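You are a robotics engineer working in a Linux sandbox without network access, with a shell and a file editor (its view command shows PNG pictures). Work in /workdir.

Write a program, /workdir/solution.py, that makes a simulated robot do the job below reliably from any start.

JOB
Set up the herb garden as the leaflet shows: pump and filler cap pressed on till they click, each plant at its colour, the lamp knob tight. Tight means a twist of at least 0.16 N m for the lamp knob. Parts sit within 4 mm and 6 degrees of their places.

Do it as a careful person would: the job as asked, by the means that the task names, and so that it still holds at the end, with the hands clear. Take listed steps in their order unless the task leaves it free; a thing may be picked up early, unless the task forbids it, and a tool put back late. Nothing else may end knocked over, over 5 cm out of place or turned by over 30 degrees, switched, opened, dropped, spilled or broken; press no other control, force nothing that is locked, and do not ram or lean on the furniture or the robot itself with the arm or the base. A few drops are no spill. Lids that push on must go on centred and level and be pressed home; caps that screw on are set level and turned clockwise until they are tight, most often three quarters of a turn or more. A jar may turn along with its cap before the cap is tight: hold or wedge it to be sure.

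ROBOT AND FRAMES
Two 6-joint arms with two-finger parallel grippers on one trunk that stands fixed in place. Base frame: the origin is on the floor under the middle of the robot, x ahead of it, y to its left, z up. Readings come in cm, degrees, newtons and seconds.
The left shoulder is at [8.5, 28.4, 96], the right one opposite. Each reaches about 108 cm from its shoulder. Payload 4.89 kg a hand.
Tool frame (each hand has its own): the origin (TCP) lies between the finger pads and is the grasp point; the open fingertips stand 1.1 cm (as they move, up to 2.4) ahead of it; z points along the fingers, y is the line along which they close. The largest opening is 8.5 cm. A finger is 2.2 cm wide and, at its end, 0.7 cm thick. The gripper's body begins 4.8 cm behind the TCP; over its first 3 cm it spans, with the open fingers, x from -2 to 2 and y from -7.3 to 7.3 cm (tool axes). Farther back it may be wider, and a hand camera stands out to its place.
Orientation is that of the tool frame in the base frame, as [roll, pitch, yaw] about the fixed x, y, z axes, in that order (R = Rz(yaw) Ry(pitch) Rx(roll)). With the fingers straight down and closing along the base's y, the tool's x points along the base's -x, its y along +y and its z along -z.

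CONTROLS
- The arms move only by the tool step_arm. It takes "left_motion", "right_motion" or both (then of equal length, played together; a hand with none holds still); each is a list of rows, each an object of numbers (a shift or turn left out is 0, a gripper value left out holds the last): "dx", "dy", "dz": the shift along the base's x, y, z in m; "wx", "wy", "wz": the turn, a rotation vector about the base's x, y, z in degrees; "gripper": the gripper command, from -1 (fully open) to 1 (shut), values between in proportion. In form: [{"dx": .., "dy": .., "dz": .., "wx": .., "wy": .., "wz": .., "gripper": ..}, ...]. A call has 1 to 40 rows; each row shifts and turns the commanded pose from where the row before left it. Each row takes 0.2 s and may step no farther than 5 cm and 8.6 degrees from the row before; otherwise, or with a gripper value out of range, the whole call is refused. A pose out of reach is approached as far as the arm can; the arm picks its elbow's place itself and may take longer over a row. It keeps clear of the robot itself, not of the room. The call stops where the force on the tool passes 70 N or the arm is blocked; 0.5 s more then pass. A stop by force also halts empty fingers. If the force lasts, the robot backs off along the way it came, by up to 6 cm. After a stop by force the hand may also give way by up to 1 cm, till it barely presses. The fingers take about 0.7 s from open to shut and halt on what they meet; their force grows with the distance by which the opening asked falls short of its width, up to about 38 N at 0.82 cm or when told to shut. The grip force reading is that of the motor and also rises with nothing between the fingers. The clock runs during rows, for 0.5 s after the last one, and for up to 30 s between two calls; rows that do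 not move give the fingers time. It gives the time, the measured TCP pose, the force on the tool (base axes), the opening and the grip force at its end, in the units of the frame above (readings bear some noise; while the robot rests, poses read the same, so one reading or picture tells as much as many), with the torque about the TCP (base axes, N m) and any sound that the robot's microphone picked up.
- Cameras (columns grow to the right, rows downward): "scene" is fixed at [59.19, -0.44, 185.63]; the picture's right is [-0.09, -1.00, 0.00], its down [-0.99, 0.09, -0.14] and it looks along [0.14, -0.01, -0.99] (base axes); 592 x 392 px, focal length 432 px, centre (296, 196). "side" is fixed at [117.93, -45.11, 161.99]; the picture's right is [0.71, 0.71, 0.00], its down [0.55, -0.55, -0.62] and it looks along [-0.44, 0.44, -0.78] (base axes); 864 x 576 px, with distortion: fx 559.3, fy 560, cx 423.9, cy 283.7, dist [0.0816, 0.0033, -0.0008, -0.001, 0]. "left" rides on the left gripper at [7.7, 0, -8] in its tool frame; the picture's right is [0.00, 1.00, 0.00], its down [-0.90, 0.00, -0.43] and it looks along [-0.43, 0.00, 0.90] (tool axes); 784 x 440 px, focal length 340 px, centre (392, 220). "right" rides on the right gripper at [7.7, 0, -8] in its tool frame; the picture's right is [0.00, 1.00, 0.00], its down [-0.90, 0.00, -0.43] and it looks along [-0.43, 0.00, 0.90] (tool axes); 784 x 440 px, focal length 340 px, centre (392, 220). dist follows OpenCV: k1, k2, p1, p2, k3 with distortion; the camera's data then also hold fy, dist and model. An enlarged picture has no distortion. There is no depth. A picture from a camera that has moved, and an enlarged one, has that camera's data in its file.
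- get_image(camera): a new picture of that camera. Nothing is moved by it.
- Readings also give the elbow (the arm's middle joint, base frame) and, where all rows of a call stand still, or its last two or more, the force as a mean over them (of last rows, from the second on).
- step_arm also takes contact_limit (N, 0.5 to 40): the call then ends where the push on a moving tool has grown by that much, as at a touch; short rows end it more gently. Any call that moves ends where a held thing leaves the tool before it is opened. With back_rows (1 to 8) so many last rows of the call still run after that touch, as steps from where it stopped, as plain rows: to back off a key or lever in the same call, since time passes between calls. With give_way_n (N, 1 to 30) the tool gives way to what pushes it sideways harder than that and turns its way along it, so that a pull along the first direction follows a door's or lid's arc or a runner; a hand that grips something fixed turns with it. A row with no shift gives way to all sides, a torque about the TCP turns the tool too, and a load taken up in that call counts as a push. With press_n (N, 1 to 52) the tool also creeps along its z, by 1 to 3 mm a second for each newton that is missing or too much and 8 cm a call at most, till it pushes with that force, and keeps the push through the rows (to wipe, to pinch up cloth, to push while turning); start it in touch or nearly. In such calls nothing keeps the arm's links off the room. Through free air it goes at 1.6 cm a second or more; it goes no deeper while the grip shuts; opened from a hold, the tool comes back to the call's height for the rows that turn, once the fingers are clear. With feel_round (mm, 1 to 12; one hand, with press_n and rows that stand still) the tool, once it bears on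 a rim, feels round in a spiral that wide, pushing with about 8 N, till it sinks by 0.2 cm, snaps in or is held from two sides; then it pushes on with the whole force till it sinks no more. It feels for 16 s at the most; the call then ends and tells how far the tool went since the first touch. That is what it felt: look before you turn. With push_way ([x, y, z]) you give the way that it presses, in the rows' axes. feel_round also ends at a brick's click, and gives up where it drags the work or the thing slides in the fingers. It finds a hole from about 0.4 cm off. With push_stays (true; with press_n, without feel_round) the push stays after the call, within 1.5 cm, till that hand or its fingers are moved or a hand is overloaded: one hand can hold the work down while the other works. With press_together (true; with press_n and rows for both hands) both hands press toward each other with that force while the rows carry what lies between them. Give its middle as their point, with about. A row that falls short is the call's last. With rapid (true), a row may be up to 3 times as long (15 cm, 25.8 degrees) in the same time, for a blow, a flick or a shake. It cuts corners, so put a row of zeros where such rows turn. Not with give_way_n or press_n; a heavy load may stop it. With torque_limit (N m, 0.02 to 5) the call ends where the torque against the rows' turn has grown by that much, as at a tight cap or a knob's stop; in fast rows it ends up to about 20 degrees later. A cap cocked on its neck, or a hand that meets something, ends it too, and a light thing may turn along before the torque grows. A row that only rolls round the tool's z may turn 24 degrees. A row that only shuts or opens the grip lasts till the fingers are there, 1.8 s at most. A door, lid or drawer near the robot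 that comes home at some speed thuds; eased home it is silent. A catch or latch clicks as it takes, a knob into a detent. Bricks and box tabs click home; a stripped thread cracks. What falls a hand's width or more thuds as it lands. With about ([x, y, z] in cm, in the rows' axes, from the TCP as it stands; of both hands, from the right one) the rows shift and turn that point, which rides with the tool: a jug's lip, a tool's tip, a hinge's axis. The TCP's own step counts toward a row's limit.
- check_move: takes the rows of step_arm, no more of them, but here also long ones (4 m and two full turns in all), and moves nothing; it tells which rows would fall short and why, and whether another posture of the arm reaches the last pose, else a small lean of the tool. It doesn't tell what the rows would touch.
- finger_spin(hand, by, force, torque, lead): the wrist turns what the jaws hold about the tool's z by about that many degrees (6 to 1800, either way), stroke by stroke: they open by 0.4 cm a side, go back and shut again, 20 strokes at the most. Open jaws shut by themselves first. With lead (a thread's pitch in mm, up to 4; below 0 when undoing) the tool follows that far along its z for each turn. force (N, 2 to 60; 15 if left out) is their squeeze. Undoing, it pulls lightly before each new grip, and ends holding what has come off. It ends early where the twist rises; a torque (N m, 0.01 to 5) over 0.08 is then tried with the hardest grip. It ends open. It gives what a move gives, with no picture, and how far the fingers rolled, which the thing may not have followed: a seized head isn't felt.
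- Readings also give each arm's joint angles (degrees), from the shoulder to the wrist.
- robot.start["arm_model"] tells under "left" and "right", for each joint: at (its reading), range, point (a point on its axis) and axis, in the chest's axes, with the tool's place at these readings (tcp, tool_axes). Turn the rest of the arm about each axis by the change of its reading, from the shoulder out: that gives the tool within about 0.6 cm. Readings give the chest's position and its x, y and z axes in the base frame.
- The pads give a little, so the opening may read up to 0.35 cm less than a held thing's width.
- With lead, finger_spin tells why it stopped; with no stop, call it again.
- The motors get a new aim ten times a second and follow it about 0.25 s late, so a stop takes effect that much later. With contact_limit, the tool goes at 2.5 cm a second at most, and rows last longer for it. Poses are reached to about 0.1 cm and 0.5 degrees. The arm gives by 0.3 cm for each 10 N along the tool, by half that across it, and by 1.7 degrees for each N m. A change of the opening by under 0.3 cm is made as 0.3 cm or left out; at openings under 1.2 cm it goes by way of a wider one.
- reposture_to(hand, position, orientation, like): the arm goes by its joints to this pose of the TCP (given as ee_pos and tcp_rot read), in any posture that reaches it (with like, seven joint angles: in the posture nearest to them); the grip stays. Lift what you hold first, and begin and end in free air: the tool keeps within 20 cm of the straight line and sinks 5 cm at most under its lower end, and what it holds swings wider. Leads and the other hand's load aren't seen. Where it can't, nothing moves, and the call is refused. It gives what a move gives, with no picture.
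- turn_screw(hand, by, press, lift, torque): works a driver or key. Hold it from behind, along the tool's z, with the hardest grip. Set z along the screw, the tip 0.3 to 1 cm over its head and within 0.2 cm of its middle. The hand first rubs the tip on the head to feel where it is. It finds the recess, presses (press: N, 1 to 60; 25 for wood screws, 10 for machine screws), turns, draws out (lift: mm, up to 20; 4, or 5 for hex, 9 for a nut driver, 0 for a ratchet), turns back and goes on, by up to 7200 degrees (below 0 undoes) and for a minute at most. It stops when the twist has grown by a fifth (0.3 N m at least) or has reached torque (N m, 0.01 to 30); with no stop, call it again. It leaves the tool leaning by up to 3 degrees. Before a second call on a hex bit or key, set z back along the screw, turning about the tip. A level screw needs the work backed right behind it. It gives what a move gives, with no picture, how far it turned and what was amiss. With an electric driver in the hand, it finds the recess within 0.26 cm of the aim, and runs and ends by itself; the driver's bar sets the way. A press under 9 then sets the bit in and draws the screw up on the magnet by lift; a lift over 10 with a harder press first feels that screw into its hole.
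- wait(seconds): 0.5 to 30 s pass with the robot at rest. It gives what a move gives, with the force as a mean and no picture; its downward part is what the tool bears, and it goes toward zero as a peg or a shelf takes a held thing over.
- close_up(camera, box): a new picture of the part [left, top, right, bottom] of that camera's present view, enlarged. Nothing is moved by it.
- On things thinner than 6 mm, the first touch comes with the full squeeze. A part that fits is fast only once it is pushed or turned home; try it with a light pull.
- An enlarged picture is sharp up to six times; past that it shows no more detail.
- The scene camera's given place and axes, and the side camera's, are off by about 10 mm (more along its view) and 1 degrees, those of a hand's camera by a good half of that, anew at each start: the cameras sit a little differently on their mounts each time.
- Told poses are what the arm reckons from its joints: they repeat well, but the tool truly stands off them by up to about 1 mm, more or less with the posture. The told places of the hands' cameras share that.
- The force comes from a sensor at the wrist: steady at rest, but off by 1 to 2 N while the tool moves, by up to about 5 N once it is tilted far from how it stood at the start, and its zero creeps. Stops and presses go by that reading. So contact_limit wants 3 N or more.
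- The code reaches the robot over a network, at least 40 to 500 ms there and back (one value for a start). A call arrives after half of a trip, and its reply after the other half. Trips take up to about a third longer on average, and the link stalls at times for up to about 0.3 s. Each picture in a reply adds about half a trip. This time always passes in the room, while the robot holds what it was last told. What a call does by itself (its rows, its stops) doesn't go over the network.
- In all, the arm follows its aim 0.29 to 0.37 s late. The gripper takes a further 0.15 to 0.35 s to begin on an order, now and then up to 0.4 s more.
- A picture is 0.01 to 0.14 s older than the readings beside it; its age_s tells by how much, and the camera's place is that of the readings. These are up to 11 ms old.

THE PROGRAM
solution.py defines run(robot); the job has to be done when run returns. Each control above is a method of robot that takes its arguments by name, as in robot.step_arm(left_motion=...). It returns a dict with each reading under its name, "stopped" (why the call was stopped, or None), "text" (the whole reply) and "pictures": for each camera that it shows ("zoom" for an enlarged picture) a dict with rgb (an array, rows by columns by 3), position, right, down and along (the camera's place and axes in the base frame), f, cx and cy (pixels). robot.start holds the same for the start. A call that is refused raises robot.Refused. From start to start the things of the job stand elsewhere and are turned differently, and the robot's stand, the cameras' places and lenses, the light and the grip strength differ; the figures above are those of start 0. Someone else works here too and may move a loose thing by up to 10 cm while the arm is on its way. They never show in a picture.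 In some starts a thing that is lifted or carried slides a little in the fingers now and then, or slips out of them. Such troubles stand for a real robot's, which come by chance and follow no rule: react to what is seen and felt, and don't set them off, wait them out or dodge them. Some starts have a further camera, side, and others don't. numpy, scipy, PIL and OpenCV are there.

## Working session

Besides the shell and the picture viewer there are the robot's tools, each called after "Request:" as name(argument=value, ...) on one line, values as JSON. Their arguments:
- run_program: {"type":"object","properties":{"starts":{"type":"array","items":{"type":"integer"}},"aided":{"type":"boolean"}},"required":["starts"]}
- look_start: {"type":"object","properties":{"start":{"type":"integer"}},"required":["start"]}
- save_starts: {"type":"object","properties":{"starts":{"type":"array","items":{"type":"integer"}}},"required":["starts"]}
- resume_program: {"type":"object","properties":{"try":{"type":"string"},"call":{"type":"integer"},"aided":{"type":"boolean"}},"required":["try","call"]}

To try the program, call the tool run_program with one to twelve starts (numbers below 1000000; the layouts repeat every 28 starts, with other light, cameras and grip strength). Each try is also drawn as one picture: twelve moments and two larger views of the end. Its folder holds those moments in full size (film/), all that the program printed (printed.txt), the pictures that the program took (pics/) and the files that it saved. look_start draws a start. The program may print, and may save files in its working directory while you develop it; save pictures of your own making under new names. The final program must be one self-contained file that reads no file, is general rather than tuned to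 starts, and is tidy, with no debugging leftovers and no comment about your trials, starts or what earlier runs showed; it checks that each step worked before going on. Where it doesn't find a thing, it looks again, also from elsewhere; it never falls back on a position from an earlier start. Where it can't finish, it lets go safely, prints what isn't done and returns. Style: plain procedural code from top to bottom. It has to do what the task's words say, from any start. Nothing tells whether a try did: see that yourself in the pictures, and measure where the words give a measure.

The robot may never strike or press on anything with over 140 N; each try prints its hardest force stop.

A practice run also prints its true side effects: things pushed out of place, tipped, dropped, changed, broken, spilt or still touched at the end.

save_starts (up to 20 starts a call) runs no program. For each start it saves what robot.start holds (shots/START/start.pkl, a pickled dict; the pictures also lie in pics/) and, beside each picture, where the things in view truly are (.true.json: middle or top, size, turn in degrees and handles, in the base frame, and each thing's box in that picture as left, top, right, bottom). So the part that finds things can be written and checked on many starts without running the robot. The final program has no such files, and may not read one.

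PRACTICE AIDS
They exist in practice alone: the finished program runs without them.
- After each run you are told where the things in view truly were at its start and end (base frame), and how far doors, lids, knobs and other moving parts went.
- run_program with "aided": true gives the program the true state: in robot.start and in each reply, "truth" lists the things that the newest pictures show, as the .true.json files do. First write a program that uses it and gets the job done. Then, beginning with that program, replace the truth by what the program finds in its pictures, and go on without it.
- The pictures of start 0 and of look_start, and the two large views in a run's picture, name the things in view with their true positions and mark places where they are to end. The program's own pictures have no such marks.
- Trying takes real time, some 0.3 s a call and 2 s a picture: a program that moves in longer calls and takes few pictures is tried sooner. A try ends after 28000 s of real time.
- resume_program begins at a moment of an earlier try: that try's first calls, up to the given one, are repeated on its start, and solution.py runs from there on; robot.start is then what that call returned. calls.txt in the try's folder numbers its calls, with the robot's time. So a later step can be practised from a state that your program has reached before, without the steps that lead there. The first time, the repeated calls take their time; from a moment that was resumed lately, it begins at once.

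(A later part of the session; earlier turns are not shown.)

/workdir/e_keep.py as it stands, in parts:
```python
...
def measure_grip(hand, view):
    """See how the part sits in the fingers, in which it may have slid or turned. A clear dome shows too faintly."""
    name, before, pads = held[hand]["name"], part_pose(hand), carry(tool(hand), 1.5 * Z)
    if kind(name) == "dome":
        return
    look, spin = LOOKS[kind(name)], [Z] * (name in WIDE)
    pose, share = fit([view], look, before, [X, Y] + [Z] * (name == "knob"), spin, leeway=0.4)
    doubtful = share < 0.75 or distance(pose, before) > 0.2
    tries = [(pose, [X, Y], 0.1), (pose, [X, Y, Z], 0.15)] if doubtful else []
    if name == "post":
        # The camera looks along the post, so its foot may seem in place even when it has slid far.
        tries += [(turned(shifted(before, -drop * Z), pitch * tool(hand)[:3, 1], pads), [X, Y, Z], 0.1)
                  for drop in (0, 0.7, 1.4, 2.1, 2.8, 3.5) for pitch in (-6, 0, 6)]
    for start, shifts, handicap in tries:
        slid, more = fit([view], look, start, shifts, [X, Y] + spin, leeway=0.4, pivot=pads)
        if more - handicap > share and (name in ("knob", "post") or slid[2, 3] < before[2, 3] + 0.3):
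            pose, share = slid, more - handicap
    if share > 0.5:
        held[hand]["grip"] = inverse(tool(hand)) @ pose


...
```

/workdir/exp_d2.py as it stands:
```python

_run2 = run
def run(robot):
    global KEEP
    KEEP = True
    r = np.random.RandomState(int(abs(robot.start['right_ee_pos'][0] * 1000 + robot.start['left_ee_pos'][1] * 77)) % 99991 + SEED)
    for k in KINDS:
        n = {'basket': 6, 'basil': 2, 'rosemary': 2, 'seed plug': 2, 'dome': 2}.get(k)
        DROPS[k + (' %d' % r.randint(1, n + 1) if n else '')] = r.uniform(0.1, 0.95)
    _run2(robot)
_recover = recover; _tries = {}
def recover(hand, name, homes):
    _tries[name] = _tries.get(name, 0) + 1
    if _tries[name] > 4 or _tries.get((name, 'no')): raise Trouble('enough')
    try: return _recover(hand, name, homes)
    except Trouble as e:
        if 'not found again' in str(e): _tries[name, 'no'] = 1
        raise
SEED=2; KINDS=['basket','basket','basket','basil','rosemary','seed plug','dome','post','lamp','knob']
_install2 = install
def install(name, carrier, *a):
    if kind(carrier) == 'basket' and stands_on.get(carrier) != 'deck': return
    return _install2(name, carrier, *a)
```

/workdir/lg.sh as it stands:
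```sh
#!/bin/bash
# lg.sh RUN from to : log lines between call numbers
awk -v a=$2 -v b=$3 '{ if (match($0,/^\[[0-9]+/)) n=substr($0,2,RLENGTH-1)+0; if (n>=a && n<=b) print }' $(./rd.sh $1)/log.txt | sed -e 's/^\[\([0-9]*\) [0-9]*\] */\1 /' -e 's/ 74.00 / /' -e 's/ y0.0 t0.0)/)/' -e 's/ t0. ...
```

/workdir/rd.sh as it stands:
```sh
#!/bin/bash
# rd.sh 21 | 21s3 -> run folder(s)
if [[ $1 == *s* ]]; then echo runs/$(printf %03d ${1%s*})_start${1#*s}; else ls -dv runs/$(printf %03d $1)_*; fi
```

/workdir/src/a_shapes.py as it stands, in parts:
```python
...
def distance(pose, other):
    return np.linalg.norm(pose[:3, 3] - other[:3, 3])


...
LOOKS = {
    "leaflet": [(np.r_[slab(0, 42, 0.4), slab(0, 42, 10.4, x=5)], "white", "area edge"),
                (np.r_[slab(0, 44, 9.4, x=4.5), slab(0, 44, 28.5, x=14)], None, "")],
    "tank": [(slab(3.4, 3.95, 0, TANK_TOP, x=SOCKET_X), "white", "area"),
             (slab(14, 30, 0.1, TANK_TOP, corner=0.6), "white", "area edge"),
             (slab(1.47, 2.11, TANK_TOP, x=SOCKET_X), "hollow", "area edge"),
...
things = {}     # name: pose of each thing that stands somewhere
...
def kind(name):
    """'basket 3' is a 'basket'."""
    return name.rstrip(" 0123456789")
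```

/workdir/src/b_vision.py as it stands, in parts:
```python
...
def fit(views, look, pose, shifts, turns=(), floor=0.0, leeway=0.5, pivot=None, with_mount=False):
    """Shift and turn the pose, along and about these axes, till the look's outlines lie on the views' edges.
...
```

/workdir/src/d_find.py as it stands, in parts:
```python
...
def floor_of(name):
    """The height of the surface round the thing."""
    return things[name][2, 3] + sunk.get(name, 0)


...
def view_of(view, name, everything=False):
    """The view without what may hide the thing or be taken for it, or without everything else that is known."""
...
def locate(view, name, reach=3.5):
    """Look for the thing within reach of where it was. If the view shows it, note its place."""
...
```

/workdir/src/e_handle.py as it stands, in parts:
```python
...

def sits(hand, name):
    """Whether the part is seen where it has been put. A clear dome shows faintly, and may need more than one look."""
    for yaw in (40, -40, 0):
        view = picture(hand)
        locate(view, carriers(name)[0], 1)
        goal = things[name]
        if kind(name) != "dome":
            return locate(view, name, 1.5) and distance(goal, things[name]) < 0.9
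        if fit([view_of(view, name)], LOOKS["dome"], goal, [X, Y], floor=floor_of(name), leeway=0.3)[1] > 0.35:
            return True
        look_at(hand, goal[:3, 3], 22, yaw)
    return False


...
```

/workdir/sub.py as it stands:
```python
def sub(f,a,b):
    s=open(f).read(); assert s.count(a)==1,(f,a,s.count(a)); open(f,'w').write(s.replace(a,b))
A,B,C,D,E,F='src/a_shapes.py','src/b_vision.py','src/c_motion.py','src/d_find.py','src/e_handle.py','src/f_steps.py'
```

View /workdir/v/a.png

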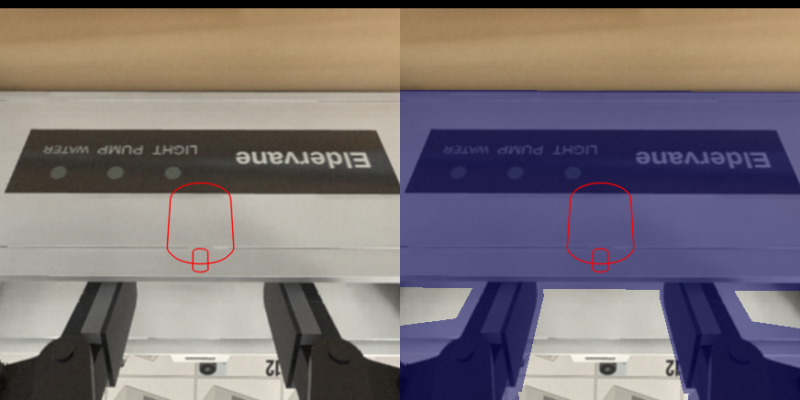

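```bash
cd /workdir && ./lg.sh 60s19 40 55 150 | grep -E "^[0-9]+ (\. |TRUTH garden|DROP|fit tank|SEARCH tank)"; ./lg.sh 60s5 44 55 150 | grep -E "^[0-9]+ (\. |TRUTH garden|DROP|fit tank|SEARCH tank)"; grep -h "MOVED tank" runs/0[345]*/log.txt | head
```

```text
41 . 11 r 80.57 5.37 101.14 y-0.1 l4.9 F -0.4 -0.6 -0.4 M 0.08 -0.08 0.03 w 8.52  
42 fit tank  (87.90 5.54 y6.0) q0.95 d -0.70 0.14 0.00
43 . 1 r 80.58 5.37 101.15 y-0.1 l4.9 F -0.5 -0.9 -0.2 M 0.12 -0.08 0.04 w 5.04  
44 . 11 r 83.99 -19.78 85.62 y0.1 l10.1 F -0.6 -0.7 0.0 M 0.10 -0.08 0.05 w 5.04  
46 . 3 r 84.63 -19.70 82.73 y0.1 l10.2 F 0.1 -0.7 0.1 M 0.09 0.00 0.05 w 5.04  
47 . 19 r 85.42 -19.78 77.78 y0.1 l10.0 F 0.2 -1.0 -0.5 M 0.15 0.01 0.05 w 4.99 {'contact_limit': 7} 
48 . 1 r 85.42 -19.78 77.81 y0.1 l10.0 F 0.3 -1.0 -0.8 M 0.14 0.02 0.05 w 3.55  
49 . 2 r 85.41 -19.78 78.96 y0.1 l10.0 F -0.7 0.0 -2.3 M 0.00 -0.15 0.00 w 3.55  
49 DROP pump row 9 of 15
50 . 11 r 87.68 5.51 88.11 y6.0 l9.9 F -0.4 -0.5 -1.1 M 0.09 -0.10 0.04 w 4.44  
51 . 1 r 87.68 5.53 88.18 y6.0 l9.9 F -0.8 -0.4 -0.9 M 0.05 -0.15 0.02 w 4.92  
52 . 9 r 85.38 5.06 96.05 y6.0 l9.9 F 0.3 -0.2 -0.6 M 0.03 0.02 0.01 w 4.92  
53 . 1 r 85.39 5.05 96.04 y6.0 l9.9 F 0.4 -0.3 -0.4 M 0.05 0.03 0.01 w 8.52  
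54 . 10 r 80.98 9.30 95.82 y-28.4 l15.2 F -0.2 0.0 -0.8 M -0.01 -0.09 0.04 w 8.52  
55 TRUTH garden tank [98.9, 6.5, 78.1] -87.0 tilt 0
55 fit tank  (87.66 6.04 y2.6) q0.17 d -0.25 0.50 0.00
55 SEARCH tank reach 3.5 s0.14 (86.90 4.79 y16.0)
55 fit tank  (87.16 4.39 y16.5) q0.15 d 0.25 -0.39 0.00
55 fit tank  (87.66 6.04 y2.6) q0.17 d -0.25 0.50 0.00
55 SEARCH tank reach 13 s0.55 (96.15 6.54 y1.0)
55 fit tank  (97.21 6.48 y2.6) q0.68 d 1.05 -0.06 0.00
44 . 11 r 83.10 -18.42 85.74 y44.8 l10.2 F -0.6 -0.6 -0.9 M 0.11 -0.08 0.00 w 5.0  
46 . 3 r 83.49 -18.07 82.81 y44.8 l10.2 F -0.9 -0.4 -0.7 M 0.07 -0.12 0.00 w 5.04  
47 . 19 r 84.15 -17.39 77.88 y45.4 l9.8 F -0.2 -0.4 -0.4 M 0.08 -0.02 0.01 w 5.0 {'contact_limit': 7} 
48 . 1 r 84.15 -17.39 77.90 y45.4 l9.8 F -0.5 -0.9 -0.2 M 0.10 -0.08 0.00 w 3.57  
49 . 2 r 84.12 -17.41 79.11 y45.4 l9.8 F -0.1 -0.6 -1.6 M 0.11 0.00 0.02 w 3.57  
49 DROP pump row 9 of 14
50 . 11 r 88.47 3.76 88.41 y28.8 l9.6 F -0.4 -0.7 -0.9 M 0.11 -0.06 0.03 w 4.48  
51 . 1 r 88.47 3.74 88.43 y28.8 l9.6 F -0.5 -0.6 -1.0 M 0.11 -0.07 0.02 w 4.97  
52 . 9 r 87.31 3.11 96.31 y28.8 l9.6 F -0.9 -0.5 -0.8 M 0.10 -0.12 0.03 w 4.97  
53 . 1 r 87.31 3.11 96.30 y28.8 l9.6 F -0.9 -0.4 -1.0 M 0.08 -0.13 0.02 w 8.5  
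54 . 12 r 81.61 7.58 95.92 y-28.9 l15.1 F -1.0 -0.6 -1.0 M 0.10 -0.15 0.06 w 8.5  
55 TRUTH garden tank [97.5, 4.0, 78.1] -94.0 tilt 0
55 fit tank  (90.01 4.39 y-1.2) q0.21 d 0.53 0.28 0.00
55 SEARCH tank reach 3.5 s0.26 (94.98 4.37 y-6.3)
55 fit tank  (95.43 4.21 y-5.0) q0.49 d 0.45 -0.16 0.00
55 fit tank  (90.01 4.39 y-1.2) q0.21 d 0.53 0.28 0.00
55 SEARCH tank reach 13 s0.53 (95.10 4.24 y-6.3)
55 fit tank  (95.93 4.16 y-4.5) q0.84 d 0.83 -0.09 0.00
[51 120] MOVED tank 90.2 3.5 -> 93.0 9.9
```

```bash
cd /workdir && ls runs/060_start19/film; sed -n 48,58p runs/060_start19/calls.txt | cut -c1-150; grep -h "MOVED" runs/0[345]*/log.txt | awk '{print $4,$5}' | sed 's/ [0-9.-]*$//' | sort | uniq -c; for d in runs/*_start19 runs/*_start5; do echo $d $(grep -h MOVED $d/log.txt 2>/dev/null | cut -c1-60); done
```

```text
00_0s.png
01_41s.png
02_68s.png
03_82s.png
04_104s.png
05_130s.png
06_156s.png
07_219s.png
08_289s.png
09_322s.png
10_385s.png
11_451s.png
48 141.1 s step_arm
49 142.5 s step_arm
50 146.2 s step_arm
51 147.8 s step_arm
52 150.7 s step_arm
53 152.5 s step_arm
54 155.6 s step_arm
55 156.0 s get_image
56 167.1 s step_arm
57 167.5 s get_image
58 172.9 s step_arm
      2 cap
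      2 dome
      1 knob
      2 pump
      1 tank
runs/035_start19
runs/057_start19
runs/059_start19
runs/060_start19
runs/021_start5
runs/057_start5
runs/060_start5
```

View /workdir/runs/060_start19/film.png

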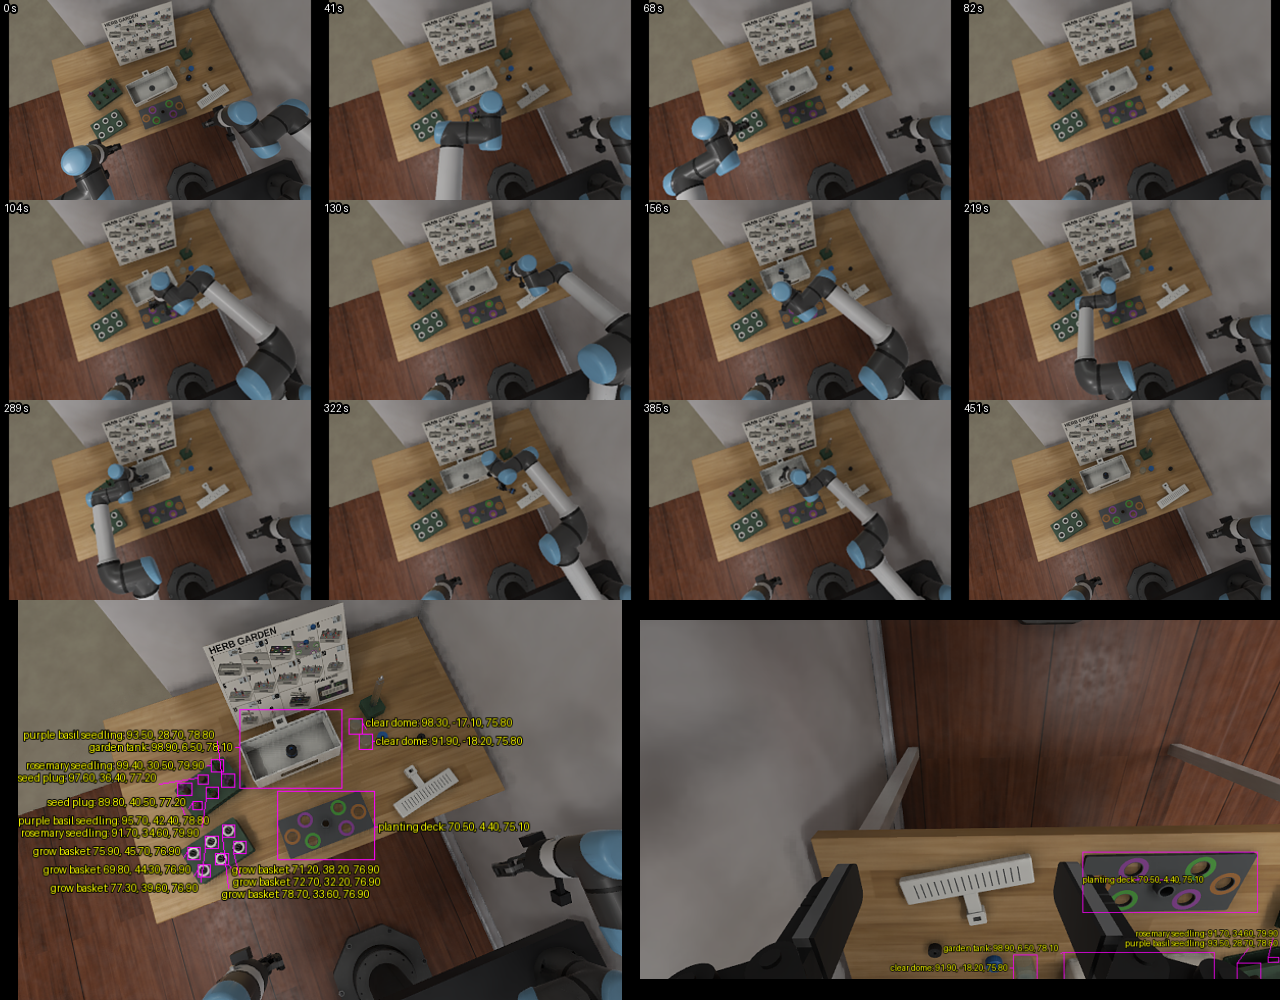

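```bash
cd /workdir && cat build.py; python3 - <<'EOF'
from sub import *
sub(F if 'def sits' in open(F).read() else E,'''    """Whether the part is seen where it has been put. A clear dome shows faintly, and may need more than one look."""''',
'''    """Whether the part is seen where it has been put. It may take more than one look, above all for a clear dome."""''')
sub(E,'''        if kind(name) != "dome":
            return locate(view, name, 1.5) and distance(goal, things[name]) < 0.9
        if fit([view_of(view, name)], LOOKS["dome"], goal, [X, Y], floor=floor_of(name), leeway=0.3)[1] > 0.35:
            return True
''','''        if kind(name) == "dome":
            if fit([view_of(view, name)], LOOKS["dome"], goal, [X, Y], floor=floor_of(name), leeway=0.3)[1] > 0.35:
                return True
        elif locate(view, name, 1.5):
            return distance(goal, things[name]) < 0.9
''')
EOF
python3 lint.py; grep "=====" runs/060_start19/log.txt | tail -3
```

```text
"""build.py [dev [last=N] [from=RUN:LABEL] [exp=file]]"""
import sys,glob,pickle,zlib,base64
src=''.join(open(f).read() for f in sorted(glob.glob('src/*.py')))
if len(sys.argv)>1:
    o=dict(a.split('=') for a in sys.argv[2:]); res=''
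    if 'from' in o:
        run,label=o['from'].split(':'); d=__import__('subprocess').getoutput('./rd.sh '+run); s=pickle.load(open(d+'/saved.pkl','rb'))
        label=int(label) if label.isdigit() else label
        n,state=s[label]; res=base64.b64encode(zlib.compress(pickle.dumps((int(o.get('step',label)) if 'step' in o else label,n,state,s['model'])))).decode(); print('resume',d,'call',n)
    src+=f"\nRESUME={res!r}\nLAST={o.get('last')}\nSKIP=[{o.get('skip','')}]\nDROPS={ {k.replace('_',' '):float(v) for k,v in (x.split(':') for x in o.get('drop','').split(',') if x)} }\n"+open('dev.py').read()+(open(o['exp']).read() if 'exp' in o else '')
open('solution.py','w').write(src); compile(src,'s','exec')
unused top ['run']
disc unused set() undefined {'x', 'y'} shadows set()
slab unused set() undefined {'corner', 'x', 'y'} shadows set()
[42 139] ===== 1 call 42 t 121.9
[122 552] ===== pump call 122 t 416.1
[123 558] ===== end call 123 t 450.8
```

```bash
cd /workdir && python3 build.py dev from=60s19:end step=2 last=5
```

```text
resume runs/060_start19 call 123
```

Request:
resume_program(try="060_start19", call=123, aided=true)

```text
start 19: the program ran to its end; ended at 584 s after 47 calls; force stops 0; side effects: none; picture: runs/061_start19/film.png
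truly, at the start (base frame, cm): garden tank middle [89.6, 5.6, 78.1], turned -84.0 degrees; planting deck middle [70.5, 4.4, 75.1], turned -90.0 degrees; grow basket middle [69.8, 44.3, 76.9], turned -77.0 degrees; purple basil seedling middle [95.7, 42.4, 78.8], turned -73.0 degrees; grow basket middle [71.2, 38.2, 76.9], turned -77.0 degrees; purple basil seedling middle [93.5, 28.7, 78.8], turned -23.0 degrees; grow basket middle [72.7, 32.2, 76.9], turned -77.0 degrees; rosemary seedling middle [99.4, 30.5, 79.9], turned 27.0 degrees; grow basket middle [75.9, 45.7, 76.9], turned -77.0 degrees; rosemary seedling middle [91.7, 34.6, 79.9], turned 77.0 degrees; grow basket middle [77.3, 39.6, 76.9], turned -77.0 degrees; seed plug middle [89.8, 40.5, 77.2], turned 127.0 degrees; grow basket middle [78.7, 33.6, 76.9], turned -77.0 degrees; seed plug middle [97.6, 36.4, 77.2], turned 177.0 degrees; clear dome middle [98.3, -17.1, 75.8], turned -85.0 degrees; clear dome middle [91.9, -18.2, 75.8], turned -82.0 degrees
truly, at the end (base frame, cm): garden tank middle [73.0, 1.7, 78.1], turned -90.0 degrees; planting deck middle [71.2, 1.6, 82.5], turned -90.0 degrees; grow basket middle [69.8, 44.3, 76.9], turned -77.0 degrees; purple basil seedling middle [95.7, 42.4, 78.8], turned -73.0 degrees; grow basket middle [71.2, 38.2, 76.9], turned -77.0 degrees; purple basil seedling middle [93.5, 28.7, 78.8], turned -23.0 degrees; grow basket middle [72.7, 32.2, 76.9], turned -77.0 degrees; rosemary seedling middle [99.4, 30.5, 79.9], turned 27.0 degrees; grow basket middle [75.9, 45.7, 76.9], turned -77.0 degrees; rosemary seedling middle [91.7, 34.6, 79.9], turned 77.0 degrees; grow basket middle [77.3, 39.6, 76.9], turned -77.0 degrees; seed plug middle [89.8, 40.5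, 77.2], turned 127.0 degrees; grow basket middle [78.7, 33.6, 76.9], turned -77.0 degrees; seed plug middle [97.6, 36.4, 77.2], turned 177.0 degrees; clear dome middle [98.3, -17.1, 75.8], turned -85.0 degrees; clear dome middle [91.9, -18.2, 75.8], turned -82.0 degrees
The herb garden is set up.
```

```bash
cd /workdir && sed -e "s/^SEED=2; KINDS=.*/SEED=7; KINDS=['basil','basil','rosemary','post','lamp','knob']/" exp_d2.py > exp_d4.py && python3 build.py dev skip=4,7 exp=exp_d4.py; cp -r src src_bak7b
```

```text
(no output)
```

Request:
run_program(starts=[1,6,10,15,20,24], aided=true)

```text
start 1: the program ran to its end; ended at 1784 s after 553 calls; force stops 0; side effects: herb post on the floor; herb lamp on the floor; picture: runs/062_start1/film.png
truly, at the start (base frame, cm): garden tank middle [90.7, 2.9, 78.1], turned -79.0 degrees; planting deck middle [68.5, 8.5, 75.1], turned -90.0 degrees; grow basket middle [73.8, 45.3, 76.9], turned -105.0 degrees; purple basil seedling middle [95.9, 38.6, 78.8], turned -93.0 degrees; grow basket middle [72.1, 39.3, 76.9], turned -105.0 degrees; purple basil seedling middle [89.0, 26.6, 78.8], turned -43.0 degrees; grow basket middle [70.5, 33.4, 76.9], turned -105.0 degrees; rosemary seedling middle [95.2, 26.2, 79.9], turned 7.0 degrees; grow basket middle [79.7, 43.7, 76.9], turned -105.0 degrees; rosemary seedling middle [89.3, 32.7, 79.9], turned 57.0 degrees; grow basket middle [78.1, 37.7, 76.9], turned -105.0 degrees; seed plug middle [89.7, 38.9, 77.2], turned 107.0 degrees; grow basket middle [76.5, 31.7, 76.9], turned -105.0 degrees; seed plug middle [95.5, 32.4, 77.2], turned 157.0 degrees; clear dome middle [93.9, -18.1, 75.8], turned -93.0 degrees; clear dome middle [91.0, -25.9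, 75.8], turned -119.0 degrees
truly, at the end (base frame, cm): garden tank middle [75.0, -1.4, 78.1], turned -90.0 degrees; planting deck middle [73.2, -1.5, 82.5], turned -90.0 degrees; grow basket middle [69.6, 4.3, 80.5], turned -106.0 degrees; purple basil seedling middle [112.9, 36.9, 75.1], turned 38.0 degrees; grow basket middle [69.7, -7.3, 80.5], turned -133.0 degrees; purple basil seedling middle [69.6, -7.4, 82.8], turned 1.0 degrees; grow basket middle [73.2, -13.0, 80.5], turned -64.0 degrees; rosemary seedling middle [76.8, -7.3, 83.9], turned 104.0 degrees; grow basket middle [73.3, 10.0, 80.5], turned 164.0 degrees; rosemary seedling middle [69.6, 4.3, 83.9], turned 59.0 degrees; grow basket middle [76.9, 4.3, 80.5], turned -155.0 degrees; seed plug middle [73.2, -13.0, 81.2], turned 105.0 degrees; grow basket middle [76.8, -7.3, 80.5], turned -150.0 degrees; seed plug middle [73.4, 10.1, 81.2], turned 160.0 degrees; clear dome middle [93.9, -18.1, 75.8], turned -93.0 degrees; clear dome middle [91.0, -25.9, 75.8], turned -119.0 degrees
pump: the fingers did not close on the pump
basil 1: dropped for practice
basil 2: dropped for practice
basil 2: it was slid into the open
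basil 2: it was slid into the open
basil 2: it was slid into the open
basil 2: there is no room to grip the basil 2
basil 2: there is no room to grip the basil 2
basil 2: there is no room to grip the basil 2
basil 2: there is no room to grip the basil 2
rosemary 1: dropped for practice
post: dropped for practice
lamp: dropped for practice
knob: dropped for practice
knob: it met nothing at its place
knob: it is not where it was
knob: it slipped out of the fingers
knob: it did not go onto the stud
knob: there is no room or reach to set the knob in its place
knob: there is no room or reach to set the knob in its place
knob: there is no room or reach to set the knob in its place
Stopped: the knob could not be put in its place. Not done: the knob.
right hand: there is no room or reach to set the knob in its place

start 6: the program ran to its end; ended at 1672 s after 490 calls; force stops 0; side effects: none; picture: runs/062_start6/film.png
truly, at the start (base frame, cm): garden tank middle [90.3, 2.0, 78.1], turned -91.0 degrees; planting deck middle [71.4, 5.5, 75.1], turned -95.0 degrees; grow basket middle [66.1, 40.5, 76.9], turned -83.0 degrees; purple basil seedling middle [93.9, 41.8, 78.8], turned -114.0 degrees; grow basket middle [66.9, 34.4, 76.9], turned -83.0 degrees; purple basil seedling middle [83.1, 33.1, 78.8], turned -64.0 degrees; grow basket middle [67.7, 28.2, 76.9], turned -83.0 degrees; rosemary seedling middle [88.8, 30.5, 79.9], turned -14.0 degrees; grow basket middle [72.3, 41.3, 76.9], turned -83.0 degrees; rosemary seedling middle [85.7, 38.7, 79.9], turned 36.0 degrees; grow basket middle [73.0, 35.1, 76.9], turned -83.0 degrees; seed plug middle [88.2, 44.3, 77.2], turned 86.0 degrees; grow basket middle [73.8, 29.0, 76.9], turned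 -83.0 degrees; seed plug middle [91.3, 36.1, 77.2], turned 136.0 degrees; clear dome middle [94.3, -17.8, 75.8], turned -75.0 degrees; clear dome middle [91.3, -30.2, 75.8], turned -66.0 degrees
truly, at the end (base frame, cm): garden tank middle [74.6, -0.6, 78.1], turned -90.0 degrees; planting deck middle [72.9, -0.5, 82.5], turned -90.0 degrees; grow basket middle [69.3, 5.3, 80.5], turned -90.0 degrees; purple basil seedling middle [76.4, 5.2, 82.8], turned 178.0 degrees; grow basket middle [69.2, -6.3, 80.5], turned -49.0 degrees; purple basil seedling middle [69.2, -6.3, 82.8], turned 171.0 degrees; grow basket middle [72.8, -11.9, 80.5], turned -139.0 degrees; rosemary seedling middle [76.4, -6.4, 83.9], turned -20.0 degrees; grow basket middle [72.9, 10.9, 80.5], turned -179.0 degrees; rosemary seedling middle [69.2, 5.2, 83.9], turned 75.0 degrees; grow basket middle [76.5, 5.2, 80.5], turned -46.0 degrees; seed plug middle [72.8, -11.8, 81.2], turned 76.0 degrees; grow basket middle [76.5, -6.4, 80.5], turned -30.0 degrees; seed plug middle [72.9, 10.9, 81.2], turned 131.0 degrees; clear dome middle [94.3, -17.8, 75.8], turned -75.0 degrees; clear dome middle [91.3, -30.2, 75.8], turned -66.0 degrees
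deck: the fingers did not close on the deck
basil 1: dropped for practice
rosemary 2: dropped for practice
rosemary 2: it met nothing at its place
post: dropped for practice
lamp: dropped for practice
knob: dropped for practice
The herb garden is set up.

start 10: the program ran to its end; ended at 1265 s after 412 calls; force stops 0; side effects: none; picture: runs/062_start10/film.png
truly, at the start (base frame, cm): garden tank middle [90.0, 1.7, 78.1], turned -93.0 degrees; planting deck middle [72.0, 5.1, 75.1], turned -91.0 degrees; grow basket middle [69.9, 41.1, 76.9], turned -91.0 degrees; purple basil seedling middle [92.0, 38.6, 78.8], turned -88.0 degrees; grow basket middle [69.8, 34.9, 76.9], turned -91.0 degrees; purple basil seedling middle [86.3, 26.0, 78.8], turned -38.0 degrees; grow basket middle [69.7, 28.7, 76.9], turned -91.0 degrees; rosemary seedling middle [92.5, 26.2, 79.9], turned 12.0 degrees; grow basket middle [76.1, 41.0, 76.9], turned -91.0 degrees; rosemary seedling middle [86.0, 32.2, 79.9], turned 62.0 degrees; grow basket middle [76.0, 34.8, 76.9], turned -91.0 degrees; seed plug middle [85.8, 38.4, 77.2], turned 112.0 degrees; grow basket middle [75.9, 28.6, 76.9], turned -91.0 degrees; seed plug middle [92.2, 32.4, 77.2], turned 162.0 degrees; clear dome middle [99.7, -17.9, 75.8], turned -78.0 degrees; clear dome middle [100.3, -25.8, 75.8], turned -69.0 degrees
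truly, at the end (base frame, cm): garden tank middle [73.8, 0.8, 78.1], turned -91.0 degrees; planting deck middle [72.1, 0.8, 82.5], turned -91.0 degrees; grow basket middle [68.5, 6.7, 80.5], turned -86.0 degrees; purple basil seedling middle [87.6, 29.2, 78.5], turned -163.0 degrees; grow basket middle [68.4, -4.9, 80.5], turned -141.0 degrees; purple basil seedling middle [68.4, -4.7, 82.8], turned 19.0 degrees; grow basket middle [72.0, -10.7, 80.5], turned -134.0 degrees; rosemary seedling middle [76.6, -5.1, 84.3], turned 127.0 degrees; grow basket middle [72.2, 12.2, 80.5], turned -1.0 degrees; rosemary seedling middle [68.6, 6.7, 83.9], turned 92.0 degrees; grow basket middle [75.7, 6.6, 80.5], turned -140.0 degrees; seed plug middle [72.0, -10.7, 81.2], turned 108.0 degrees; grow basket middle [75.4, -5.0, 81.1], turned -23.0 degrees; seed plug middle [72.2, 12.3, 81.2], turned 161.0 degrees; clear dome middle [99.7, -17.9, 75.8], turned -78.0 degrees; clear dome middle [100.3, -25.8, 75.8], turned -69.0 degrees
basil 1: dropped for practice
basil 2: dropped for practice
basil 2: there is no room to grip the basil 2
basil 2: there is no room to grip the basil 2
basil 2: there is no room to grip the basil 2
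basil 2: there is no room to grip the basil 2
basil 2: there is no room to grip the basil 2
basil 2: there is no room to grip the basil 2
basil 2: there is no room to grip the basil 2
rosemary 1: dropped for practice
post: dropped for practice
lamp: dropped for practice
lamp: it was not found again
lamp: enough
lamp: enough
lamp: enough
lamp: enough
lamp: enough
lamp: enough
Stopped: the lamp could not be put in its place. Not done: the lamp, the knob.

start 15: the program ran to its end; ended at 1169 s after 384 calls; force stops 0; side effects: none; picture: runs/062_start15/film.png
truly, at the start (base frame, cm): garden tank middle [91.8, 2.2, 78.1], turned -93.0 degrees; planting deck middle [71.4, 8.4, 75.1], turned -102.0 degrees; grow basket middle [71.9, 42.4, 76.9], turned -89.0 degrees; purple basil seedling middle [94.9, 42.0, 78.8], turned -97.0 degrees; grow basket middle [72.0, 36.2, 76.9], turned -89.0 degrees; purple basil seedling middle [87.3, 30.4, 78.8], turned -47.0 degrees; grow basket middle [72.1, 30.0, 76.9], turned -89.0 degrees; rosemary seedling middle [93.5, 29.7, 79.9], turned 3.0 degrees; grow basket middle [78.1, 42.5, 76.9], turned -89.0 degrees; rosemary seedling middle [88.1, 36.6, 79.9], turned 53.0 degrees; grow basket middle [78.2, 36.3, 76.9], turned -89.0 degrees; seed plug middle [88.8, 42.7, 77.2], turned 103.0 degrees; grow basket middle [78.3, 30.1, 76.9], turned -89.0 degrees; seed plug middle [94.2, 35.9, 77.2], turned 153.0 degrees; clear dome middle [101.6, -18.0, 75.8], turned -123.0 degrees; clear dome middle [91.7, -25.3, 75.8], turned -116.0 degrees
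truly, at the end (base frame, cm): garden tank middle [70.5, 5.5, 78.1], turned -91.0 degrees; planting deck middle [68.8, 5.6, 82.5], turned -91.0 degrees; grow basket middle [65.2, 11.5, 80.5], turned -91.0 degrees; purple basil seedling middle [72.4, 11.4, 82.8], turned -172.0 degrees; grow basket middle [65.0, -0.1, 80.5], turned -58.0 degrees; purple basil seedling middle [65.1, -0.1, 82.8], turned -74.0 degrees; grow basket middle [68.5, -5.9, 80.5], turned -55.0 degrees; rosemary seedling middle [72.6, -0.2, 83.9], turned 60.0 degrees; grow basket middle [68.9, 17.1, 80.5], turned -1.0 degrees; rosemary seedling middle [65.2, 11.5, 83.9], turned 60.0 degrees; grow basket middle [72.4, 11.4, 80.5], turned -45.0 degrees; seed plug middle [68.5, -5.8, 81.2], turned 104.0 degrees; grow basket middle [72.4, -0.3, 80.5], turned -148.0 degrees; seed plug middle [68.9, 17.2, 81.2], turned 160.0 degrees; clear dome middle [101.6, -18.0, 75.8], turned -123.0 degrees; clear dome middle [91.7, -25.3, 75.8], turned -116.0 degrees
basil 2: dropped for practice
rosemary 1: dropped for practice
post: dropped for practice
lamp: dropped for practice
lamp: it was not found again
lamp: enough
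lamp: enough
lamp: enough
lamp: enough
lamp: enough
lamp: enough
Stopped: the lamp could not be put in its place. Not done: the lamp, the knob.

start 20: the program ran to its end; ended at 3134 s after 631 calls; force stops 0; side effects: herb cap on the floor; picture: runs/062_start20/film.png
truly, at the start (base frame, cm): garden tank middle [88.5, 4.5, 78.1], turned -92.0 degrees; planting deck middle [70.2, 4.8, 75.1], turned -94.0 degrees; grow basket middle [67.8, 43.7, 76.9], turned -75.0 degrees; purple basil seedling middle [98.3, 42.0, 78.8], turned -112.0 degrees; grow basket middle [69.4, 37.7, 76.9], turned -75.0 degrees; purple basil seedling middle [87.9, 32.8, 78.8], turned -62.0 degrees; grow basket middle [71.0, 31.7, 76.9], turned -75.0 degrees; rosemary seedling middle [93.7, 30.5, 79.9], turned -12.0 degrees; grow basket middle [73.8, 45.3, 76.9], turned -75.0 degrees; rosemary seedling middle [90.2, 38.6, 79.9], turned 38.0 degrees; grow basket middle [75.4, 39.3, 76.9], turned -75.0 degrees; seed plug middle [92.5, 44.3, 77.2], turned 88.0 degrees; grow basket middle [77.0, 33.3, 76.9], turned -75.0 degrees; seed plug middle [96.0, 36.3, 77.2], turned 138.0 degrees; clear dome middle [87.5, -15.7, 75.8], turned -67.0 degrees; clear dome middle [96.5, -19.7, 75.8], turned -73.0 degrees
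truly, at the end (base frame, cm): garden tank middle [75.3, -3.0, 78.1], turned -90.0 degrees; planting deck middle [73.6, -3.0, 82.5], turned -90.0 degrees; grow basket middle [70.1, 2.8, 80.5], turned -75.0 degrees; purple basil seedling middle [77.3, 2.8, 82.8], turned -1.0 degrees; grow basket middle [69.9, -8.8, 80.5], turned -44.0 degrees; purple basil seedling middle [69.8, -8.8, 82.8], turned 173.0 degrees; grow basket middle [73.6, -14.5, 80.5], turned -135.0 degrees; rosemary seedling middle [77.2, -8.8, 83.9], turned 58.0 degrees; grow basket middle [73.8, 8.4, 80.5], turned -165.0 degrees; rosemary seedling middle [70.1, 2.8, 83.9], turned 30.0 degrees; grow basket middle [77.3, 2.8, 80.5], turned -43.0 degrees; seed plug middle [73.6, -14.5, 81.2], turned 80.0 degrees; grow basket middle [77.1, -8.8, 80.5], turned -31.0 degrees; seed plug middle [73.9, 8.4, 81.2], turned 130.0 degrees; clear dome middle [91.4, -21.2, 75.8], turned -174.0 degrees; clear dome middle [96.5, -19.7, 75.8], turned -73.0 degrees
basil 1: dropped for practice
basil 2: dropped for practice
basil 2: it was slid into the open
rosemary 1: dropped for practice
rosemary 1: it is not where it was
post: dropped for practice
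lamp: dropped for practice
knob: dropped for practice
knob: it slipped out of the fingers
Stopped: the knob did not get tight. Not done: the knob.

start 24: the program ran to its end; ended at 1651 s after 496 calls; force stops 0; side effects: none; picture: runs/062_start24/film.png
truly, at the start (base frame, cm): garden tank middle [90.1, 3.8, 78.1], turned -84.0 degrees; planting deck middle [70.0, 2.5, 75.1], turned -88.0 degrees; grow basket middle [73.3, 41.6, 76.9], turned -118.0 degrees; purple basil seedling middle [95.0, 43.9, 78.8], turned -65.0 degrees; grow basket middle [70.4, 36.1, 76.9], turned -118.0 degrees; purple basil seedling middle [94.5, 30.0, 78.8], turned -15.0 degrees; grow basket middle [67.6, 30.6, 76.9], turned -118.0 degrees; rosemary seedling middle [100.2, 32.6, 79.9], turned 35.0 degrees; grow basket middle [78.8, 38.7, 76.9], turned -118.0 degrees; rosemary seedling middle [91.9, 35.6, 79.9], turned 85.0 degrees; grow basket middle [75.9, 33.2, 76.9], turned -118.0 degrees; seed plug middle [89.4, 41.3, 77.2], turned 135.0 degrees; grow basket middle [73.0, 27.7, 76.9], turned -118.0 degrees; seed plug middle [97.6, 38.2, 77.2], turned -175.0 degrees; clear dome middle [90.6, -16.5, 75.8], turned -104.0 degrees; clear dome middle [91.5, -23.9, 75.8], turned -111.0 degrees
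truly, at the end (base frame, cm): garden tank middle [75.1, -2.1, 78.1], turned -89.0 degrees; planting deck middle [73.3, -2.2, 82.5], turned -89.0 degrees; grow basket middle [69.7, 3.6, 80.5], turned -119.0 degrees; purple basil seedling middle [76.9, 3.7, 82.8], turned -169.0 degrees; grow basket middle [69.8, -8.0, 80.5], turned -135.0 degrees; purple basil seedling middle [69.7, -8.0, 82.8], turned -175.0 degrees; grow basket middle [73.4, -13.8, 80.5], turned -45.0 degrees; rosemary seedling middle [76.9, -7.9, 83.9], turned 75.0 degrees; grow basket middle [73.2, 9.3, 80.5], turned -29.0 degrees; rosemary seedling middle [69.6, 3.6, 83.9], turned 109.0 degrees; grow basket middle [76.8, 3.7, 80.5], turned -133.0 degrees; seed plug middle [73.4, -13.8, 81.2], turned 141.0 degrees; grow basket middle [76.9, -8.0, 80.5], turned -138.0 degrees; seed plug middle [73.2, 9.3, 81.2], turned -170.0 degrees; clear dome middle [81.0, -23.1, 75.8], turned -117.0 degrees; clear dome middle [94.9, -25.7, 75.8], turned -95.0 degrees
deck: the fingers did not close on the deck
basil 1: dropped for practice
basil 2: dropped for practice
rosemary 1: dropped for practice
post: dropped for practice
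post: it slipped out of the fingers
lamp: dropped for practice
knob: dropped for practice
The herb garden is set up.
```

```bash
cd /workdir; for r in 62s1 62s6 62s10 62s15 62s20 62s24; do echo == $r; grep -E "DROP|GUESS|PRINT" $(./rd.sh $r)/log.txt | grep -v -E "enough|for practice" | sed -e 's/^\[\([0-9]*\) [0-9]*\]/\1/' -e 's/ |.*//' | uniq | cut -c1-100; done
```

```text
== 62s1
49 PRINT pump: the fingers did not close on the pump
180 DROP basil 1 row 13 of 19
190 GUESS 501s 1.52 deck 77.6 -2.5 83.2 t85
227 DROP basil 2 row 3 of 19
237 GUESS 268s 1.36 None 107.3 34.4 75.2 t85
242 PRINT basil 2: it was slid into the open
249 GUESS 180s 1.35 None 110.5 37.4 75.2 t85
254 PRINT basil 2: it was slid into the open
261 GUESS 134s 1.25 None 109.4 40.4 75.2 t85
266 PRINT basil 2: it was slid into the open
273 GUESS 158s 1.33 None 112.6 37.0 75.2 t85
273 PRINT basil 2: there is no room to grip the basil 2
274 PRINT basil 2: there is no room to grip the basil 2
275 PRINT basil 2: there is no room to grip the basil 2
276 PRINT basil 2: there is no room to grip the basil 2
276 PRINT gave up basil 2
283 DROP rosemary 1 row 5 of 18
293 GUESS 75s 1.40 None 92.0 13.5 75.1 t88
370 DROP post row 9 of 16
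380 GUESS 82s 1.60 None 89.7 -11.6 87.1 t0
405 DROP lamp row 10 of 21
415 GUESS 48s 1.78 None 78.0 -29.1 74.8 t0
438 DROP knob row 7 of 18
448 GUESS 19s 0.70 None 85.0 -19.8 75.4 t90
456 GUESS 16s 0.76 None 81.0 -14.1 74.5 t80
462 GUESS 21s 1.08 None 84.8 -20.3 75.4 t90
473 PRINT knob: it met nothing at its place
490 PRINT knob: it is not where it was
497 GUESS 16s 0.76 None 85.1 -21.8 74.7 t0
503 GUESS 16s 1.09 None 84.5 -20.9 76.3 t19
519 PRINT knob: it slipped out of the fingers
528 GUESS 22s 1.17 lamp 82.5 -1.8 98.2 t0
544 PRINT knob: it did not go onto the stud
546 PRINT knob: there is no room or reach to set the knob in its place
548 PRINT knob: there is no room or reach to set the knob in its place
550 PRINT knob: there is no room or reach to set the knob in its place
550 PRINT Stopped: the knob could not be put in its place. Not done: the knob.
550 PRINT right hand: there is no room or reach to set the knob in its place
== 62s6
68 PRINT deck: the fingers did not close on the deck
183 DROP basil 1 row 10 of 20
193 GUESS 462s 0.82 deck 77.7 11.7 83.2 t85
199 GUESS 245s 0.88 deck 77.9 12.0 83.2 t85
207 GUESS 260s 1.34 deck 79.9 9.4 83.5 t80
268 DROP rosemary 2 row 4 of 17
278 GUESS 158s 1.47 plant rack 82.9 32.0 78.5 t88
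289 PRINT rosemary 2: it met nothing at its place
361 DROP post row 1 of 16
371 GUESS 50s 1.55 block 102.4 -30.1 87.5 t0
396 DROP lamp row 15 of 22
406 GUESS 75s 0.34 post 73.1 -13.9 96.5 t0
414 GUESS 66s 1.77 None 80.0 -39.1 74.8 t0
437 DROP knob row 1 of 12
447 GUESS 7s 1.85 None 87.3 -44.3 74.7 t0
489 PRINT The herb garden is set up.
== 62s10
169 DROP basil 1 row 12 of 18
179 GUESS 517s 1.44 deck 67.4 -1.9 83.2 t85
213 DROP basil 2 row 7 of 19
223 GUESS 377s 1.32 plant rack 87.6 28.9 78.6 t85
223 PRINT basil 2: there is no room to grip the basil 2
224 PRINT basil 2: there is no room to grip the basil 2
225 PRINT basil 2: there is no room to grip the basil 2
226 PRINT basil 2: there is no room to grip the basil 2
227 PRINT basil 2: there is no room to grip the basil 2
228 PRINT basil 2: there is no room to grip the basil 2
229 PRINT basil 2: there is no room to grip the basil 2
229 PRINT gave up basil 2
236 DROP rosemary 1 row 7 of 17
246 GUESS 116s 1.36 None 94.8 12.0 75.1 t88
339 DROP post row 9 of 18
349 GUESS 141s 1.69 None 86.6 -17.4 87.1 t0
374 DROP lamp row 17 of 22
384 GUESS 66s 0.40 deck 73.0 5.9 82.8 t0
395 GUESS 58s 0.27 deck 68.2 -7.6 82.8 t0
411 PRINT lamp: it was not found again
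411 PRINT Stopped: the lamp could not be put in its place. Not done: the lamp, the knob.
== 62s15
185 DROP basil 2 row 8 of 19
195 GUESS 497s 1.43 None 81.5 21.8 75.2 t85
244 DROP rosemary 1 row 6 of 17
254 GUESS 189s 1.15 None 88.2 22.1 79.5 t0
319 DROP post row 9 of 20
329 GUESS 181s 1.65 None 86.4 -17.2 87.1 t0
354 DROP lamp row 16 of 21
364 GUESS 148s 0.67 deck 70.5 -2.7 82.8 t0
383 PRINT lamp: it was not found again
383 PRINT Stopped: the lamp could not be put in its place. Not done: the lamp, the knob.
== 62s20
169 DROP basil 1 row 11 of 21
179 GUESS 476s 1.22 deck 77.5 5.6 83.5 t78
213 DROP basil 2 row 3 of 20
223 GUESS 226s 1.40 None 101.3 46.4 75.2 t85
228 PRINT basil 2: it was slid into the open
235 GUESS 173s 1.13 None 105.9 44.5 75.2 t85
268 DROP rosemary 1 row 13 of 19
278 GUESS 87s 0.55 None 60.5 -7.0 79.4 t25
288 GUESS 83s 1.40 None 95.5 10.8 75.1 t88
334 PRINT rosemary 1: it is not where it was
341 GUESS 110s 1.38 None 96.6 0.3 75.1 t88
432 DROP post row 14 of 23
442 GUESS 91s 1.65 None 85.1 -10.9 80.6 t62
483 DROP lamp row 8 of 21
493 GUESS 33s 1.74 None 83.2 -29.4 74.8 t0
516 DROP knob row 3 of 17
526 GUESS 15s 1.71 None 86.2 -33.5 74.7 t0
569 PRINT knob: it slipped out of the fingers
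578 GUESS 18s 1.25 lamp 81.9 -3.5 98.2 t0
630 PRINT Stopped: the knob did not get tight. Not done: the knob.
== 62s24
68 PRINT deck: the fingers did not close on the deck
183 DROP basil 1 row 13 of 21
193 GUESS 469s 1.15 None 90.6 3.4 75.1 t87
238 DROP basil 2 row 9 of 21
248 GUESS 338s 1.38 None 84.6 24.6 75.2 t85
281 DROP rosemary 1 row 10 of 20
291 GUESS 131s 1.14 None 88.2 11.7 79.5 t0
356 DROP post row 10 of 18
366 GUESS 148s 1.22 None 91.3 -16.2 74.7 t90
373 PRINT post: it slipped out of the fingers
382 GUESS 143s 1.39 None 88.7 -22.9 74.7 t90
408 DROP lamp row 4 of 21
418 GUESS 66s 1.77 None 75.9 -30.9 74.8 t0
441 DROP knob row 9 of 17
451 GUESS 29s 0.70 None 81.9 -5.9 75.3 t48
457 GUESS 45s 0.64 None 72.1 -17.9 75.4 t90
465 GUESS 9s 1.87 None 87.4 -29.6 74.7 t0
495 PRINT The herb garden is set up.
```

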